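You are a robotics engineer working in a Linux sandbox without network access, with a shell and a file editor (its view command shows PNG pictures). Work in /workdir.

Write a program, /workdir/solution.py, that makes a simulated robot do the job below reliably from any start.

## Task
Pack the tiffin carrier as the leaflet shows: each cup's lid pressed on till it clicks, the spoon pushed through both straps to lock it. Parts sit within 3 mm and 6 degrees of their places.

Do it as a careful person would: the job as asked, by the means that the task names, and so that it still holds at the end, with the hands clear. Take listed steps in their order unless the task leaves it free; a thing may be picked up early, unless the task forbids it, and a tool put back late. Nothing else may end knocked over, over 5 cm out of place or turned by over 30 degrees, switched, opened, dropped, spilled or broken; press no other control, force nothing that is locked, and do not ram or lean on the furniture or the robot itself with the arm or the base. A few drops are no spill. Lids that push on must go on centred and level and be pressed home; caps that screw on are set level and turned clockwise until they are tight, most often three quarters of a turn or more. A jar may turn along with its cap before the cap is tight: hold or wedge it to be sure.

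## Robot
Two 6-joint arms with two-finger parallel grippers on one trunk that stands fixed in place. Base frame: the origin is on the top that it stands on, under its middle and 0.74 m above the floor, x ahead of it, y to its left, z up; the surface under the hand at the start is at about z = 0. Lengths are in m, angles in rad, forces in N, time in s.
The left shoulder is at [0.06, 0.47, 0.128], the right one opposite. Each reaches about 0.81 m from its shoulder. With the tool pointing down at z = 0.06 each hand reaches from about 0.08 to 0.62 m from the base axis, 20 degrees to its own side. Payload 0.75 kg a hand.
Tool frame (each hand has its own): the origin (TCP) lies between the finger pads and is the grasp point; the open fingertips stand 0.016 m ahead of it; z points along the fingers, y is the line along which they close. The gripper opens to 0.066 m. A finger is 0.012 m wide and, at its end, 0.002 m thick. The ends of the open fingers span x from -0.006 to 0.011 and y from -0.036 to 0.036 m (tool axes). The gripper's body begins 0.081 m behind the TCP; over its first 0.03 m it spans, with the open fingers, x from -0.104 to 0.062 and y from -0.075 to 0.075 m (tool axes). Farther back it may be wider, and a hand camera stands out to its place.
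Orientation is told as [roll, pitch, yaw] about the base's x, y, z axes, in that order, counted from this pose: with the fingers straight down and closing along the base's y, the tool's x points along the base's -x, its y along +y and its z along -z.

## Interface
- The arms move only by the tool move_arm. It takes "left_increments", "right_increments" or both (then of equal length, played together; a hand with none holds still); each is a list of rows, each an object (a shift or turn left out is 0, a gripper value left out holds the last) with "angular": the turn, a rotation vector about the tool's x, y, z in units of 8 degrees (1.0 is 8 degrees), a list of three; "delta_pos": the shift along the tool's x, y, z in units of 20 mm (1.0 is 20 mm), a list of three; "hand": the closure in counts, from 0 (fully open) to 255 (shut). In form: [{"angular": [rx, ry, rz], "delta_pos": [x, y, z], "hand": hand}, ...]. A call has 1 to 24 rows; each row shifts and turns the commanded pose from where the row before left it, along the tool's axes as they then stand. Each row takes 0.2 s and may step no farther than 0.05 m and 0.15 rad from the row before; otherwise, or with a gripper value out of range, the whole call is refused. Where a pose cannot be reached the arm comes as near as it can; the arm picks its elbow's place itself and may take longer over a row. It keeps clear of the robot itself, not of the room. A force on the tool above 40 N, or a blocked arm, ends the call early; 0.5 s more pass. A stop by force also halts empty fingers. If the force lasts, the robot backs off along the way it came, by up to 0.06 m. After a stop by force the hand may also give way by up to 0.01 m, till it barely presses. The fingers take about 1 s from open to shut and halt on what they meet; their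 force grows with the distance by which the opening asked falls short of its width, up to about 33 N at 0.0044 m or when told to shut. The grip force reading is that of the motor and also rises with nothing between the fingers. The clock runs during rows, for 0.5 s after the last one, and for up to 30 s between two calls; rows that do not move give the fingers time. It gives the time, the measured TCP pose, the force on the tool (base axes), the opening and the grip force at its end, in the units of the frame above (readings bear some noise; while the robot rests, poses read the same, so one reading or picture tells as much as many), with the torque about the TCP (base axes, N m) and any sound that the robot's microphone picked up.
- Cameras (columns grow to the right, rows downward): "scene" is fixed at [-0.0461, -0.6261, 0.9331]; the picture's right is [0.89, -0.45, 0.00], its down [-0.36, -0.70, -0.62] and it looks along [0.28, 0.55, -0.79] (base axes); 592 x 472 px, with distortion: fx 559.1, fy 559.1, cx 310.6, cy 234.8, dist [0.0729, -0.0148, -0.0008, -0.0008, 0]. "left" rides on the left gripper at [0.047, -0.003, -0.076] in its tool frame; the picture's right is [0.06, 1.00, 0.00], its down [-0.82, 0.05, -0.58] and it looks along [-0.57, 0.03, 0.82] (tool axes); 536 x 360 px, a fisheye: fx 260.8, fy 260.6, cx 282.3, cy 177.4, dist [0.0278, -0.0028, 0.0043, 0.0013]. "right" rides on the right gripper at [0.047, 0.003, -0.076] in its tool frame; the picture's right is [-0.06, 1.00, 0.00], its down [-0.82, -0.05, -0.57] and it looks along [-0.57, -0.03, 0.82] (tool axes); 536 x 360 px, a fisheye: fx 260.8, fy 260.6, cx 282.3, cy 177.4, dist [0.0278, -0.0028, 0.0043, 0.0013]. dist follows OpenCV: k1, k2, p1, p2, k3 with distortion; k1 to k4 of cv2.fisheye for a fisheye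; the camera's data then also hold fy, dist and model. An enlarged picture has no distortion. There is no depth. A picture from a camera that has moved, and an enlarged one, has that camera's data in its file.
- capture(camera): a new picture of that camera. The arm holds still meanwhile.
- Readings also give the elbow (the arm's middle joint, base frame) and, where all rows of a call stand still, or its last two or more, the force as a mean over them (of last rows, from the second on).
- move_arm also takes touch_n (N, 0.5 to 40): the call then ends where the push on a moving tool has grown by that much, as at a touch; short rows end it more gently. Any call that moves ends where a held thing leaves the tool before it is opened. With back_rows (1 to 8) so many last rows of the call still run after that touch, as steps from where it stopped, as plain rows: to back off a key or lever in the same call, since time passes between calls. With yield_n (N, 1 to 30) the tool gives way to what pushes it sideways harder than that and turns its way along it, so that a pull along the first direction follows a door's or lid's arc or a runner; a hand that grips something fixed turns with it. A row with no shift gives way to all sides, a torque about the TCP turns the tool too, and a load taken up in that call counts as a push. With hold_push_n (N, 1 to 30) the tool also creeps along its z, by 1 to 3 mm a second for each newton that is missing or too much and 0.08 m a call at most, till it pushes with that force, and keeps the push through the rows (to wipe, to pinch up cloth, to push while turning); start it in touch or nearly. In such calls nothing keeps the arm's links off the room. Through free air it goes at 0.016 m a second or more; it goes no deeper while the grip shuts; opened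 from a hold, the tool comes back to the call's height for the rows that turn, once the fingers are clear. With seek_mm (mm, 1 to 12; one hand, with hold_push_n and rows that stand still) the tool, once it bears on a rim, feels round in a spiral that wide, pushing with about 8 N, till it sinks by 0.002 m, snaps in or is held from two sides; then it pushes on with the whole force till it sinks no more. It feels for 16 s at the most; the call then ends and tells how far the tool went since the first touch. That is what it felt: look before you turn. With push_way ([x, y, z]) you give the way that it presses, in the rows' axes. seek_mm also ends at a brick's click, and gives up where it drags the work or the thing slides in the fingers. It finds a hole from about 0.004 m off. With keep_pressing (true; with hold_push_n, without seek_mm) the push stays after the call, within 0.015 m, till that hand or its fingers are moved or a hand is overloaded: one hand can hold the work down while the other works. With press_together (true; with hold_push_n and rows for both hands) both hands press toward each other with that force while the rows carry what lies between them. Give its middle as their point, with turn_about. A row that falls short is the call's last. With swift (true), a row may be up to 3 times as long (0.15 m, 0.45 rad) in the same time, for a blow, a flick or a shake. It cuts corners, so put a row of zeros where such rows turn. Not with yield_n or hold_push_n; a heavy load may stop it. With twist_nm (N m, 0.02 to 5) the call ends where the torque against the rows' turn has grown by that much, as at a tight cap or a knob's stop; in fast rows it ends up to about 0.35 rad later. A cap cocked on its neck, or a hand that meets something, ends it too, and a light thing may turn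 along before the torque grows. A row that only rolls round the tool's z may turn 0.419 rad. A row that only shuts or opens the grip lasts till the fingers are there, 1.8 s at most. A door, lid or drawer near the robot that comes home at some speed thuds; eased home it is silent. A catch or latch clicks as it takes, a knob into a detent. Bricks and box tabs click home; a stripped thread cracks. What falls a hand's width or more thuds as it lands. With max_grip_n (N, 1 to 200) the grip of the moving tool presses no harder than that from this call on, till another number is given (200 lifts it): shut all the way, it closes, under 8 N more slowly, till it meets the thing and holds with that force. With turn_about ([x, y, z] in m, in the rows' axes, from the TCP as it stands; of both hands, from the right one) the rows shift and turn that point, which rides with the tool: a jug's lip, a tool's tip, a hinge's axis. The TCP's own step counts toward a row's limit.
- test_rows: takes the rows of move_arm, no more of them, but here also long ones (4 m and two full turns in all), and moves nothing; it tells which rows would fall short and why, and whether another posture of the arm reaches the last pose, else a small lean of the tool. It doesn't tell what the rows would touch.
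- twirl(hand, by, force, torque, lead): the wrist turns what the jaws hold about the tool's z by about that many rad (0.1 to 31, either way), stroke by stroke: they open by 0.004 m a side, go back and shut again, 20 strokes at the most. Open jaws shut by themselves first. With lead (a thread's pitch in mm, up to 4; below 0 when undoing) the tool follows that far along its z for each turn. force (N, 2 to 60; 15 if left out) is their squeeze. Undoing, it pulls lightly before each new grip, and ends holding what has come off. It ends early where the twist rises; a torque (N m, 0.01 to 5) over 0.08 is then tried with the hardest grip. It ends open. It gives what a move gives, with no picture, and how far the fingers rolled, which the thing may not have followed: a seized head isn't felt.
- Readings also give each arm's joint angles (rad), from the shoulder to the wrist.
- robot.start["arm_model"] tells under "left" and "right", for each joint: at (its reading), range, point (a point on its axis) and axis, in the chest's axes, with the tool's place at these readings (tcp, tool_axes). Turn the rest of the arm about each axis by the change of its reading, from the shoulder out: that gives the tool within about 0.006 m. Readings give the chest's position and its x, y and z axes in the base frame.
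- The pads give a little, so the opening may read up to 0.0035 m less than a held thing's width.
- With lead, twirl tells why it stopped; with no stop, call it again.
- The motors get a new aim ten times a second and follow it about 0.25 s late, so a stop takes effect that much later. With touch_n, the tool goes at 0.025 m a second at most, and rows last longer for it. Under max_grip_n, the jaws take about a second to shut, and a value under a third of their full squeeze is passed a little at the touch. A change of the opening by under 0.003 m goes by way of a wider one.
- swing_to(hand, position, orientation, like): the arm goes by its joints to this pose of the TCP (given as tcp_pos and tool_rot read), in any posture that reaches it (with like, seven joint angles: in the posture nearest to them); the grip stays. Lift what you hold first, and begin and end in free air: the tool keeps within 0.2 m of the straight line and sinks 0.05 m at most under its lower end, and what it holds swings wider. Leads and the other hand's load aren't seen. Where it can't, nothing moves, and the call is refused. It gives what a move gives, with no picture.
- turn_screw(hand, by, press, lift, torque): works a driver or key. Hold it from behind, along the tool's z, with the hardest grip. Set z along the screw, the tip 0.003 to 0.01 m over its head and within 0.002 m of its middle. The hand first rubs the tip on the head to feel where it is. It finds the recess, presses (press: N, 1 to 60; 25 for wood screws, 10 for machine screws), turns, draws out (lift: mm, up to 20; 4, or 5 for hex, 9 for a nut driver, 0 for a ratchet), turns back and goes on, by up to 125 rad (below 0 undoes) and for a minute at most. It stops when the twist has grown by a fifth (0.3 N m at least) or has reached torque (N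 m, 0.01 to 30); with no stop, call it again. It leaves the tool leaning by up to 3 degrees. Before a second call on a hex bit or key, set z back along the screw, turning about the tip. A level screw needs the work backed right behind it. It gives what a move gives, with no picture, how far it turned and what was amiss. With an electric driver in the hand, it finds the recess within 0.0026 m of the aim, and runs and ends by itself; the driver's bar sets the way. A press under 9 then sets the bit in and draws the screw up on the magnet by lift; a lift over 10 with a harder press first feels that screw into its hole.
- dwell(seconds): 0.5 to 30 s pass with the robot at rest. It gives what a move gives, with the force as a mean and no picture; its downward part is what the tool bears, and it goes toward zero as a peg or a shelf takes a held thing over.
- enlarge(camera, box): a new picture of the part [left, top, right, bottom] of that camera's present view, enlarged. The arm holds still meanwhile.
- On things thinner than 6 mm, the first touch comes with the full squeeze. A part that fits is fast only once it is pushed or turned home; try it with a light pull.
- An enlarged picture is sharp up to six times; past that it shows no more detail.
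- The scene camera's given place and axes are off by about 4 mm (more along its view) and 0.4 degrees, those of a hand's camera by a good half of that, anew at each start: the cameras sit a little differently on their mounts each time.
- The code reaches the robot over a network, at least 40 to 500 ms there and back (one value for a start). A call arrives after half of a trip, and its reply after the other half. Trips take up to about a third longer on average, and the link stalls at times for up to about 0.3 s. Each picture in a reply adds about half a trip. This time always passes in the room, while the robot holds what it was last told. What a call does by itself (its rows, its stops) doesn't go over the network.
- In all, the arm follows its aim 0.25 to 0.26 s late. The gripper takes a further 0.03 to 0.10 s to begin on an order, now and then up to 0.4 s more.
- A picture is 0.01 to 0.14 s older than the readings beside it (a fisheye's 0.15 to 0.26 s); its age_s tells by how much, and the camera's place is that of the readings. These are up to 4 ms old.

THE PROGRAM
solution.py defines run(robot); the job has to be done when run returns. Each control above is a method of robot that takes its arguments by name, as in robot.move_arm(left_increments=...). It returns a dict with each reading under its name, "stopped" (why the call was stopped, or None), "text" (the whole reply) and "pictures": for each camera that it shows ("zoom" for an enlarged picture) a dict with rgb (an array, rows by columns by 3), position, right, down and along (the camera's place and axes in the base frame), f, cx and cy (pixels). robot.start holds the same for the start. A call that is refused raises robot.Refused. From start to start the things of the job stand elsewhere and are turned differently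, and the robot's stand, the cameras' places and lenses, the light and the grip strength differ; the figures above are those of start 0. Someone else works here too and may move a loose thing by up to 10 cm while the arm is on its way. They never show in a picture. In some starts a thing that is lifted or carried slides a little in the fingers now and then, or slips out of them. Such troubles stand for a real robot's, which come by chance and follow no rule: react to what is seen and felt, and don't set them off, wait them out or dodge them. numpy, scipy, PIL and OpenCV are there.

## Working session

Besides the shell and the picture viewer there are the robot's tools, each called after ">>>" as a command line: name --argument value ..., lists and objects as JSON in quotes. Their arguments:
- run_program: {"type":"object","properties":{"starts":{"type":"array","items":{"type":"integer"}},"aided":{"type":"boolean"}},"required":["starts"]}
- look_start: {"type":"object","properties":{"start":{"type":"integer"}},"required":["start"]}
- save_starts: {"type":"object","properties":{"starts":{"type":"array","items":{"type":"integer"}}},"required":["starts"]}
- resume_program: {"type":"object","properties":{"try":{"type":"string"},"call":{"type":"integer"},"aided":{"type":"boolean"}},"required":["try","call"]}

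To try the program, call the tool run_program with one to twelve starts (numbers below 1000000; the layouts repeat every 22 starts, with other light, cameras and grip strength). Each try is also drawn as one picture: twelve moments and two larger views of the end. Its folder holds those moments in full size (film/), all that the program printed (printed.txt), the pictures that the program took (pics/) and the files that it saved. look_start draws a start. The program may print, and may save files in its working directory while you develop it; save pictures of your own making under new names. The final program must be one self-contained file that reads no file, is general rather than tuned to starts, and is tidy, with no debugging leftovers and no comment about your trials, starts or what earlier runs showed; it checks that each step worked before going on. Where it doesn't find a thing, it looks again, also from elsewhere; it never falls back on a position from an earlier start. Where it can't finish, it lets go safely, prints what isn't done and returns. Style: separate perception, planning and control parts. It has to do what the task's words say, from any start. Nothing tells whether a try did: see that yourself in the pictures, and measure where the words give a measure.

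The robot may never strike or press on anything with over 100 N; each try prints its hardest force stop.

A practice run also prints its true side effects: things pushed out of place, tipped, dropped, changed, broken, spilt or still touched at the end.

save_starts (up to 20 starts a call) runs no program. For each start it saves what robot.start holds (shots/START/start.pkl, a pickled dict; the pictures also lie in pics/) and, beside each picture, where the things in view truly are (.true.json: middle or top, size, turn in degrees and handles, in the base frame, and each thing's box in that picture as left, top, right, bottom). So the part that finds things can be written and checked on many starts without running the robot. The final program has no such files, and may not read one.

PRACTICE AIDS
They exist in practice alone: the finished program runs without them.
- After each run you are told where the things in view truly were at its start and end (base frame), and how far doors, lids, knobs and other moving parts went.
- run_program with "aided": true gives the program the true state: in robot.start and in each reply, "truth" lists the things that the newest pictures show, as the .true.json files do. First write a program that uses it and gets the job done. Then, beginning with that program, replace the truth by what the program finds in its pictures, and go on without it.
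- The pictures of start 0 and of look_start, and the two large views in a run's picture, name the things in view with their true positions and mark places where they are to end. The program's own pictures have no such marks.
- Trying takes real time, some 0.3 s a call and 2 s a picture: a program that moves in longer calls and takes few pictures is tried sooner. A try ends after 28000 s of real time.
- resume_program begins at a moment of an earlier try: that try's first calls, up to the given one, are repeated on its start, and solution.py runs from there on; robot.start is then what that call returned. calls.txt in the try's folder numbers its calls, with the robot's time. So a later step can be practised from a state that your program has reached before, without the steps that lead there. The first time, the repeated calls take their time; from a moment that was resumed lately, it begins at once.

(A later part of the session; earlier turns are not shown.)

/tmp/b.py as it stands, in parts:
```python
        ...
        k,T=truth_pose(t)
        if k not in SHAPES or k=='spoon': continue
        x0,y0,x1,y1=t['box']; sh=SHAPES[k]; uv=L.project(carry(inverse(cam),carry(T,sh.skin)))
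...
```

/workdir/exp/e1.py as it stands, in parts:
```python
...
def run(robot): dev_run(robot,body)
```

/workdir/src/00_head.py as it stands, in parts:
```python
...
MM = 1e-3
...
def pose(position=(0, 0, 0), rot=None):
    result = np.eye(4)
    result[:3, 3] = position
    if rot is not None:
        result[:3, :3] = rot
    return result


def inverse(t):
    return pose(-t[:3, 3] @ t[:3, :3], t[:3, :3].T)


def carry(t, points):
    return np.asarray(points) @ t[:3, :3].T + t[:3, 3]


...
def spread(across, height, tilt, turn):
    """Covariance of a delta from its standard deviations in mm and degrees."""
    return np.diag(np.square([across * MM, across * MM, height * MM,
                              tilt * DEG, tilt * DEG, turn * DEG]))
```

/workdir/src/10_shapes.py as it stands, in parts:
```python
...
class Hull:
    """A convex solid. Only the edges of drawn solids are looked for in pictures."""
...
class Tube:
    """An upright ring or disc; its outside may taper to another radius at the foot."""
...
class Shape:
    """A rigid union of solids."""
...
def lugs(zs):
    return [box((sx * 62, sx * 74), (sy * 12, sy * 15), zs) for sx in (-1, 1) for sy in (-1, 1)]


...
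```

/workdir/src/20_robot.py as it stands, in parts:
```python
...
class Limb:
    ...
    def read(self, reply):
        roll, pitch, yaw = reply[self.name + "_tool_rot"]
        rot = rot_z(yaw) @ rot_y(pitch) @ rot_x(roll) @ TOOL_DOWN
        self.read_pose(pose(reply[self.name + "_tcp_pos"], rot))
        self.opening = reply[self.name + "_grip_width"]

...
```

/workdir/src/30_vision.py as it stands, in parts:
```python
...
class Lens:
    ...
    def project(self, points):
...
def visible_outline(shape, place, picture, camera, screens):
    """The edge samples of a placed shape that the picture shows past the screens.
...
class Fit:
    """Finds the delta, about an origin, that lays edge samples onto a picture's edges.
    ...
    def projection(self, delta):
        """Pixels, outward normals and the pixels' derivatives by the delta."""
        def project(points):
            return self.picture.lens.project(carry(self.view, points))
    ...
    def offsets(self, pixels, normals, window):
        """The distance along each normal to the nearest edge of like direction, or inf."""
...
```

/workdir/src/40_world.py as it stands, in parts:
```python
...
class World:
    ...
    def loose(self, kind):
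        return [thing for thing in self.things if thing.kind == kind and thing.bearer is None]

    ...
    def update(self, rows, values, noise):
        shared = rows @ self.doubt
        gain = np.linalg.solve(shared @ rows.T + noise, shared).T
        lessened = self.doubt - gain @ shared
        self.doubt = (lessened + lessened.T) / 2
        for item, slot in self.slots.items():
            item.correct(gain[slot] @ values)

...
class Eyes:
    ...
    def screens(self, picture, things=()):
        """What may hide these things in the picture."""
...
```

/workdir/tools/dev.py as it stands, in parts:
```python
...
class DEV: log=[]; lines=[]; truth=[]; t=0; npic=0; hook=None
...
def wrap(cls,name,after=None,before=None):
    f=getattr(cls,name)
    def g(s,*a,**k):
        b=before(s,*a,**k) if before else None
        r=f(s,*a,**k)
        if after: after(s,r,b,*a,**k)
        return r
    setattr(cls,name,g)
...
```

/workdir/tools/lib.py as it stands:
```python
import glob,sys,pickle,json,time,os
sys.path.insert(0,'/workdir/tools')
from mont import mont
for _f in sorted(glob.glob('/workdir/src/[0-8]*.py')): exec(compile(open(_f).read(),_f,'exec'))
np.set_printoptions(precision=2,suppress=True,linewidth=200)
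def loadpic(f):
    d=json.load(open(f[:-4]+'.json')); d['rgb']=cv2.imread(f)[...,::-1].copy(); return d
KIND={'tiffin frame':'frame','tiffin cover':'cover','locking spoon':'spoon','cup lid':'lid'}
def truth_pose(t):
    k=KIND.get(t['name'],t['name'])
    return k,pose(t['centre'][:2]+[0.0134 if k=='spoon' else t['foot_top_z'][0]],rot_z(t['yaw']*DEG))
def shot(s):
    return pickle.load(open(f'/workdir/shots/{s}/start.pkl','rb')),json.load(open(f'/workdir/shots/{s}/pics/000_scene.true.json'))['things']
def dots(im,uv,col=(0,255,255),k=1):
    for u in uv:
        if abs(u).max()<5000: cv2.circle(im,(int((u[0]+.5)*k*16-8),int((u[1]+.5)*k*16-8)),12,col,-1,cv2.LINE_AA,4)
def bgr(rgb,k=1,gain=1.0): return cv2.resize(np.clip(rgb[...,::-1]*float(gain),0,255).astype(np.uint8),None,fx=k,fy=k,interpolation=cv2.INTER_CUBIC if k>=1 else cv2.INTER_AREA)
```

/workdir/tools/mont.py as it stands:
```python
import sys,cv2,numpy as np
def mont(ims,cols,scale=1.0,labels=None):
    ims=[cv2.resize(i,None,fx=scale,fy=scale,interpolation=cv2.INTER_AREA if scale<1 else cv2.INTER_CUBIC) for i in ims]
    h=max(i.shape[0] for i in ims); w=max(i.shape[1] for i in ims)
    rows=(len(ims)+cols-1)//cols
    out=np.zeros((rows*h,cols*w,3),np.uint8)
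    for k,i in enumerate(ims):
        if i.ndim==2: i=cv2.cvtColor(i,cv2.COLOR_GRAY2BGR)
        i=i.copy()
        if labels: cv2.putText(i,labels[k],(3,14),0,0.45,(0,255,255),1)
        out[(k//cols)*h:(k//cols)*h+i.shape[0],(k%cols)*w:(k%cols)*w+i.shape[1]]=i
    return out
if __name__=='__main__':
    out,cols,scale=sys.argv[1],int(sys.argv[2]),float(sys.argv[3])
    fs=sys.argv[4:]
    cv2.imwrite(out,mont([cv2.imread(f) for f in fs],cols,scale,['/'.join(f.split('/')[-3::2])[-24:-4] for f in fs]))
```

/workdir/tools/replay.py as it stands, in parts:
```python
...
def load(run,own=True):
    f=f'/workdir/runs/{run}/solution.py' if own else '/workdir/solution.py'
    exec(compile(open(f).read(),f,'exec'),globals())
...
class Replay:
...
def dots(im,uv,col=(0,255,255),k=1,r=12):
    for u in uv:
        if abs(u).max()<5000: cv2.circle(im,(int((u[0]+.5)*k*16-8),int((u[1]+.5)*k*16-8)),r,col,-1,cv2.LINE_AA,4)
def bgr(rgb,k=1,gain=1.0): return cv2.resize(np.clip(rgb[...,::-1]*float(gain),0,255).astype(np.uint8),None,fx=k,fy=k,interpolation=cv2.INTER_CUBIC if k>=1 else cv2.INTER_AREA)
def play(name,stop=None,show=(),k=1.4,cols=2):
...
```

```bash
cd /workdir && sed -i "s/if k not in SHAPES or k=='spoon': continue/if k not in SHAPES or k=='spoon' or 'box' not in t: continue/" /tmp/b.py && python3 /tmp/b.py | tail -8; for r in 010_start10 010_start5; do awk '/take pickle/{n++} n==1' runs/$r/dev.txt | grep -v -e fit -e 'frame True' | tail -22 | cut -c1-135; echo; done
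```

```text
rice tier 38 [-0.01  0.    0.16  0.23  0.25] [0.07 0.11 0.49 0.57 0.6 ] [-0.03  0.35  0.63  0.69  0.76]
empty tier 56 [-0.11 -0.09 -0.    0.06  0.11] [-0.01  0.01  0.09  0.17  0.19] [-0.11 -0.09  0.24  0.8   1.03]
pickle cup 111 [0.1  0.85 1.   1.11 1.15] [0.11 0.51 0.75 0.95 1.02] [-0.69 -0.62 -0.44 -0.28 -0.19]
chutney cup 110 [-0.43 -0.4  -0.27 -0.19 -0.15] [0.6  0.89 1.04 1.14 1.16] [-0.5  -0.33 -0.12  0.01  0.1 ]
cover 29 [-0.13 -0.12 -0.03  0.04  0.06] [0.03 0.03 0.12 0.19 0.19] [0.01 0.01 0.22 0.51 0.52]
lid 144 [-0.07 -0.05  0.04  0.1   0.13] [-0.01  0.02  0.1   0.18  0.19] [0.27 0.47 0.68 0.76 1.05]
frame 29 [-0.13 -0.12 -0.02  0.04  0.07] [0.02 0.03 0.1  0.17 0.18] [-0.15 -0.12  0.04  0.26  0.33]
[-0.38 -0.35 -0.26 -0.16 -0.14] [0.1  0.11 0.2  0.28 0.29]
124   197   mv l [382 148 173] miss [-0.1  0.1 -0.5] dq [ 0.7  0.7  0.5 -1.7  0.4 -0.1] F [4.4, -4.9, 1.0]
125   197    see left pickle cup True n 111 q 0.96 sur 11 [-1.7 -1.7 -0.6] [-0.9 -2.2  0.6] err [-0.6  0.   2.4] tilt 1.0/4
126   197    see scene pickle cup True n 77 q 0.82 sur 25 [-1.1 -1.2 -0.1] [ 2.6 -1.9 -1. ] err [-1.  -0.2  2.2] tilt 3.1/4
126   197 inhand [  1.8   1.5   0.6   1.2 -26.1 -62.8]
127   200   mv l [385 149 170] miss [ 0.4 -2.2 -0.8] dq [-3.5  4.4 -3.9  2.3 -3.8  0.9] F [5.1, -6.3, -0.2]
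128   201   mv l [384 151 169] miss [-0.6 -0.2 -1.6] dq [-2.3  2.1  2.6  2.3 -0.4 -1.4] F [1.2, -3.5, -1.1]
129   203   mv l [386 152 169] miss [ 1.2  1.3 -1.3] dq [ 4.2  0.8  2.9 -0.7 -3.2  5.4] F [0.7, -0.1, -3.3]
130   204   mv l [385 151 171] miss [ 0.2 -0.2  0.9] dq [ 0.2  0.3 -3.4 -0.4  2.1  2.2] F [4.9, -5.5, 1.2]
131   205   mv l [385 150 169] miss [ 0.2 -0.6 -1.1] dq [-0.5  0.2  3.5  0.2 -6.5  1.6] F [1.5, -0.7, -3.6]
132   207   mv l [384 151 170] miss [-0.1 -0.2 -0.5] dq [-0.2  0.4  0.9 -0.6 -1.5 -3.7] F [2.4, -2.1, -1.3]
133   208   mv l [384 151 162] miss [-0.3  0.1  0.5] dq [ 0.  -1.8  0.8 -0.9  0.2 -0.8] F [1.0, 0.8, -2.9]
134   211   mv l [383 151 132] miss [-1.4  0.6  0.5] dq [-0.7 -2.4  1.7 -2.   4.6  1.4] F [-2.6, 1.7, -4.0]
135   213   mv l [385 150 115] miss [ 0.9 -1.3 -0. ] dq [-1.2  5.5 -8.2  2.1  3.2 -0.6] F [8.0, -6.0, 0.9]
136   215   mv l [384 151 109] miss [-0.2 -0.  -1.5] dq [-1.2  0.8  4.1  2.  -4.6 -0.3] F [-1.1, 1.4, -4.3]
137   216   mv l [384 151 108] miss [-0.3  0.1  2.3] dq [-0.8 -4.5 -0.8  1.   2.8 -3.2] F [-4.8, 4.6, -2.9]
138   218   press [-0. -0. -3.] off [ 0.  -0.1  2.1 -2.7 -4.6  2.1] F [2.9, -3.6, 17.6]
138   218 err [-0.7  0.1  1.3] tilt 0.4/3
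141   220   grip 8.0 -> 7.7 0.1
142   223   mv l [385 150 159] miss [ 0.2 -0.6  1.3] dq [-0.2 -1.1 -3.  -0.7  0.2  0.8] F [-0.3, 0.1, -1.7]
143   223    see left pickle cup True n 106 q 0.93 sur 2 [ 0.9  1.2 -1.6] [ 0.9 -0.9  2.5] err [0.5 0.2 0.4] tilt 1.2/0
144   223    see scene pickle cup True n 84 q 0.95 sur 7 [0.3 0.2 0.7] [ 0.9 -1.5  1.7] err [0.7 0.6 1. ] tilt 2.4/0
144   223 seat [-1.5  2.3  1.  38.3 17.8 44.4] [([0.375, 0.136, 0.102], [0.0, 0.203], -84.0, 0), ([0.375, 0.137, 0.036], [0.005, 0.067]

132   192    see scene pickle cup True n 96 q 0.88 sur 64 [-0.2  1.2  0.7] [ 4.7 -1.  -3.4] err [0.1 0.1 1.6] tilt 4.5/2
133   195   mv l [385 117 170] miss [-1.4 -0.3 -2.4] dq [-2.5  4.9  0.1 -0.5  4.3 -4.3] F [2.5, -3.4, -1.2]
134   196   mv l [387 117 173] miss [ 0.4 -0.6  0.2] dq [-2.1  0.2 -0.5  4.8 -2.8  0.7] F [8.0, -10.3, 3.0]
135   197   mv l [386 118 173] miss [0.  0.3 0.2] dq [-0.8 -0.8  0.7  2.8  0.2 -2. ] F [-0.8, -0.5, -3.0]
136   197    see left pickle cup True n 121 q 0.81 sur 11 [-1.7  0.4 -2. ] [-1.6 -0.2  4.5] err [0.4 0.5 0.4] tilt 0.6/2
137   197    see scene pickle cup True n 106 q 0.88 sur 4 [-0.2  0.6 -0.1] [ 0.9  0.1 -1.8] err [0.3 0.6 0.7] tilt 0.3/2
137   197 inhand [  2.   -1.2   0.8 -37.7 -26.9  16.5]
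138   199   mv l [387 118 172] miss [0.5 0.8 1.9] dq [ 0.3 -2.2 -2.4  3.5  3.5 -4. ] F [-3.5, 4.3, -2.9]
139   200   mv l [387 118 170] miss [ 0.2  0.5 -0.2] dq [ 1.4  0.8 -0.6 -1.3  1.8  7.5] F [1.4, -4.0, -1.8]
140   202   mv l [387 118 170] miss [ 0.1  0.5 -0.1] dq [ 1.1 -0.2  0.7 -0.9  0.6  0.1] F [1.8, -3.1, -0.5]
141   204   mv l [387 118 161] miss [ 0.   0.9 -0.2] dq [ 1.1  1.9 -2.4  0.2  6.1 -2.7] F [-4.9, 5.1, -4.8]
142   206   mv l [387 118 130] miss [ 0.5  0.6 -0.9] dq [ 0.8 -0.4  4.   2.2 -4.5 -5.9] F [5.2, -6.0, 1.5]
143   208   mv l [387 117 115] miss [ 0.2 -0.  -0. ] dq [-0.6 -0.4  0.9  2.2 -1.5 -5.3] F [-2.0, 0.8, -1.9]
144   210   mv l [386 117 109] miss [-0.5 -0.1 -1.3] dq [-1.6  1.7  1.7  1.5 -0.8  2.8] F [3.8, -3.0, -0.4]
145   211   mv l [388 117 107] miss [ 1.  -0.2  1.4] dq [-0.3 -0.7 -3.1  4.2  0.4 -2. ] F [6.4, -8.4, 3.6]
146   212   press [-0. -0. -3.] off [ 1.1 -0.2  0.9 -2.  -6.8  0.3] F [0.4, -1.2, 12.2]
146   212 err [-0.2  1.   0. ] tilt 0.4/2
149   214   grip 8.0 -> 8.1 0.2
150   217   mv l [389 117 155] miss [-0.2  0.3 -1.6] dq [ 1.2 -1.1  6.9 -2.4 -6.3  2.5] F [-1.9, 2.6, -4.3]
151   217    see left pickle cup True n 118 q 0.86 sur 1 [-0.2 -1.2 -2. ] [-0.3 -0.7  0.1] err [-0.8 -0.7 -0.3] tilt 1.3/0
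152   217    see scene pickle cup True n 129 q 0.68 sur 15 [0.7 0.  1.7] [ 2.5 -0.6 -1.5] err [-0.2 -0.2  1.1] tilt 2.6/0
152   217 seat [  1.    2.8   1.2  28.   35.5 -27.9] [([0.375, 0.103, 0.102], [0.0, 0.203], -92.0, 0), ([0.375, 0.103, 0.036], [0.005, 
```

```bash
cd /workdir && cat >> tools/replay.py <<'E'
def crops(name,wanted,size=420,cols=4,stop=None):
    """wanted: {call: kind}; draws each fit enlarged"""
    ims=[];labels=[]
    def hook(picture,anchor,fit):
        n=len(DEV.log)
        if getattr(anchor,'kind','-')==wanted.get(n):
            px=fit.projection(fit.delta)[0]; c=(px.min(0)+px.max(0))/2; h=np.ptp(px,axis=0).max()*.58; k=size/2/h
            im=cv2.warpAffine(picture.rgb,np.c_[np.eye(2)*k,size/2-c*k],(size,size),flags=cv2.INTER_CUBIC); im=bgr(im,1,min(3,220/np.percentile(im,99)))
            q=(px-c)*k+size/2; dots(im,q[fit.hits>0],(0,255,255),1,16); dots(im,q[fit.hits==0],(255,0,255),1,16); ims.append(im); labels.append('%d q%.2f'%(n,fit.quality))
    DEV.hook=hook; DEV.log=[]; DEV.lines=[]
    try: run(Replay(name,max(wanted)))
    except Halt: pass
    cv2.imwrite('/workdir/v/a.png',mont(ims,min(cols,len(ims)),1,labels))
E
cat > /tmp/a.py <<'E'
exec(open('/workdir/tools/replay.py').read())
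load('010_start10'); W={n:'pickle cup' for n in (107,110,116,125,143,144,158)}; W.update({n:'lid' for n in (199,202,208,219,240,241)})
crops('010_start10',W)
E
grep -n 'see left \(pickle\|lid\)' runs/010_start10/dev.txt | cut -c1-40 | tr '\n' '|'; python3 /tmp/a.py
```

```text
17: 19    24    see left pickle cup True|18: 19    24    see left pickle cup True|125:107   171    see left pickle cup Tru|126:107   171    see left pickle cup Tru|127:107   171    see left lid True n 32 |130:110   175    see left pickle cup Tru|136:116   184    see left pickle cup Tru|139:119   190    see left pickle cup Tru|147:125   197    see left pickle cup Tru|167:143   223    see left pickle cup Tru|177:148   233    see left pickle cup Tru|178:148   233    see left pickle cup Tru|179:148   233    see left lid True n 45 |182:151   237    see left pickle cup Tru|189:158   247    see left pickle cup Tru|192:162   257    see left pickle cup Tru|202:170   267    see left pickle cup Tru|222:188   292    see left pickle cup Tru|232:193   304    see left lid True n 90 |235:196   309    see left lid True n 157|247:208   326    see left lid True n 113|250:212   337    see left lid True n 113|259:219   346    see left lid True n 110|288:240   374    see left lid True n 144|
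```

View /workdir/v/a.png

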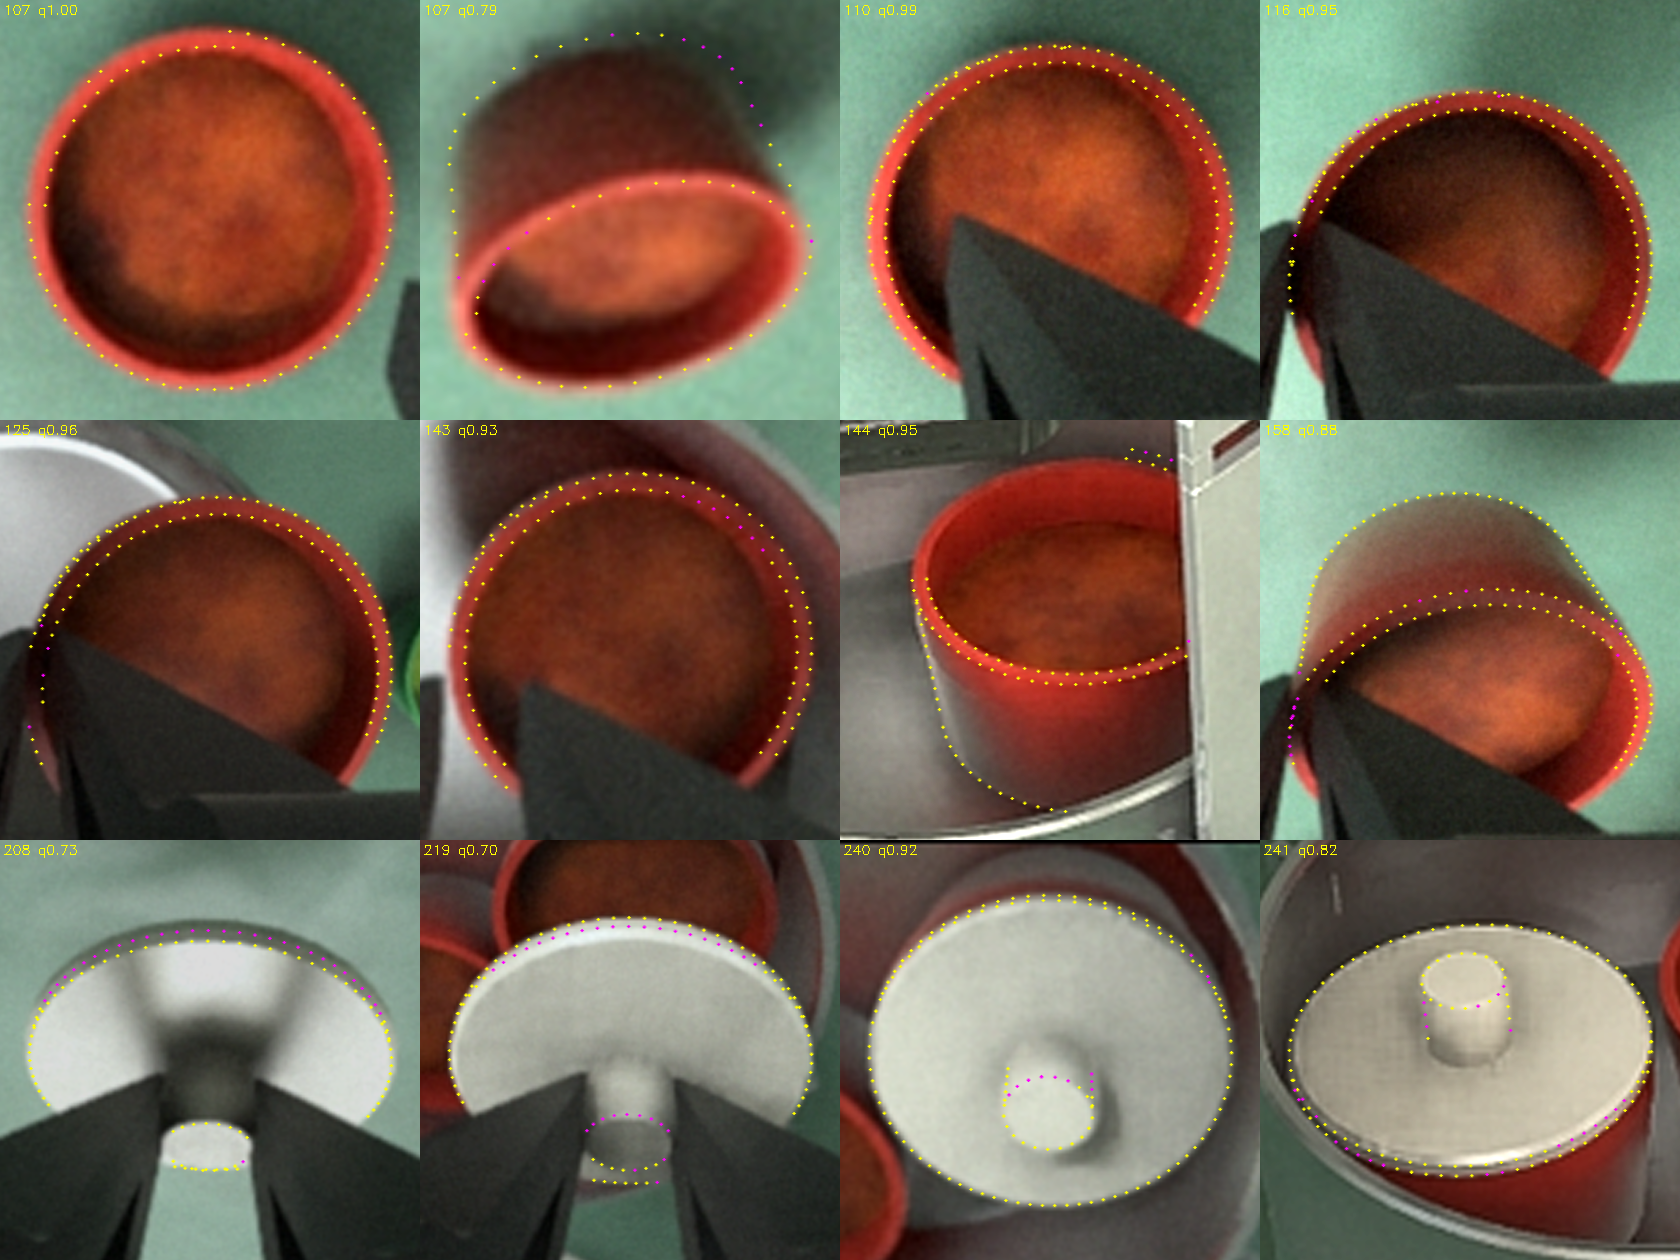

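```bash
cd /workdir && cat > /tmp/a.py <<'E'
exec(open('/workdir/tools/replay.py').read())
from scipy.optimize import minimize
import collections
OBS=collections.defaultdict(list)
load('010_start10')
def after(s,r,b,picture,thing,slack=None,whole=False):
    f=DEV.fit
    if r and f.pixel<0.7e-3 and len(f.samples)>60 and (not whole or not any(t.bearer is thing for t in s.world.things)):
        cam=s.world.cameras[picture.camera].pose(); T=thing.pose()
        sc=[c for c in s.screens(picture,[thing]) if len(visible_outline(thing.shape,T,picture,cam,[c])[0])<len(visible_outline(thing.shape,T,picture,cam,[])[0])]
        OBS[thing.kind.split()[-1]].append((picture,cam,T,sc,isinstance(thing.bearer,Limb),thing.kind))
wrap(Eyes,'measure',after)
for r in ('010_start10','010_start5','010_start13'): play(r)
Fit.search=lambda s:None
def loss(make,v,obs):
    tot=[]
    for pic,cam,T,sc,held,kind in obs:
        S=visible_outline(make(tuple(v),kind),T,pic,cam,sc)[0]
        f=Fit(pic,cam,S,T[:3,3],spread(1,1,2 if held else .4,1)); px,n,_=f.projection(f.delta); o,w=f.offsets(px,n,3)
        tot.append(np.mean(1-np.exp(-np.minimum(o**2,100)/2/.7**2)))
    return np.mean(tot)
M={'cup':(lambda v,k:Shape(Tube(v[0],v[1],v[2],32,foot=v[3]),Tube(0,24.2,0,21.6,drawn=False)),[24.9,27.2,1,24.6]),
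 'lid':(lambda v,k:Shape(Tube(0,v[0],v[1],v[2]),Tube(0,24,0,v[1],drawn=False),Tube(0,v[3],v[2]-.5,v[4])),[27.1,5,9,6.2,20]),
 'tier':(lambda v,k:Shape(Tube(v[0],v[1],v[2],62,foot=v[3]),Tube(0,61.5,0,47 if k[0]=='r' else 7.5,foot=58,drawn=False),*lugs((v[4],v[5]))),[61.7,64.4,6,63.7,40,52]),
 'frame':(lambda v,k:Shape(Tube(0,v[0],0,v[1]),Tube(v[2],v[3],v[1]-.5,v[4]),*[Hull([(sd*x,sy*y,z) for x in v[5:7] for y,z in [(v[7],3),(v[7],193.5),(4,203.3)] for sy in (-1,1)]) for sd in (-1,1)]),[69,5,61,64.7,10,66,69,11])}
np.set_printoptions(precision=2)
for k,(make,v) in M.items():
    make=lru_cache(8)(make); obs=OBS[k][::max(1,len(OBS[k])//22)]; v=np.array(v,float); best=loss(make,v,obs); print(k,len(obs),best)
    for step in (.8,.4,.4,.2,.2,.1):
        for j in range(len(v)):
            for sg in (-1,1):
                u=v.copy(); u[j]+=sg*step; l=loss(make,u,obs)
                if l<best-3e-4: best,v=l,u; break
    print('  ',v,best,flush=True)
E
time python3 /tmp/a.py 2>&1 | tail -9
```

```text
cup 25 0.22613982721204554
   [24.8 27.3  2.3 24.4] 0.19145822260766931
lid 16 0.39859537724764615
   [26.5  4.6  9.1  6.1 20.6] 0.3151259321581099
tier 33 0.3424509991507711
   [61.5 63.6  6.2 63.7 40.8 52.4] 0.30083277319900414
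frame 6 0.28391241632303704
   [68.8  5.4 61.5 64.5  9.2 66.1 69.  11. ] 0.24787954144555732
real	1m23.618s
user	1m51.445s
sys	0m0.617s
```

```bash
cd /workdir && cat > /tmp/a.py <<'E'
exec(open('/workdir/tools/replay.py').read())
ims=[]
for r in ('010_start10','010_start5'):
    load(r); K=play(r); P=K['P']; pic=K['picture']; w=P.world; F=w.loose('frame')[0].pose(); V=inverse(w.cameras['scene'].pose())
    pr=lambda p: pic.lens.project(carry(V@F,np.array(p)*MM))
    c=pr([0,0,188]); k=4.2
    im=bgr(cv2.warpAffine(pic.rgb,np.c_[np.eye(2)*k,450-c*k],(900,900),flags=cv2.INTER_CUBIC),1,1.4)
    for x in (69,-66): dots(im,(pr([[x,y,z] for y in (-6.8,6.8) for z in (181,187.3)])-c)*k+450,(0,0,255),1,24)
    ims.append(im)
cv2.imwrite('v/a.png',mont(ims,2))
E
python3 /tmp/a.py
```

```text
(no output)
```

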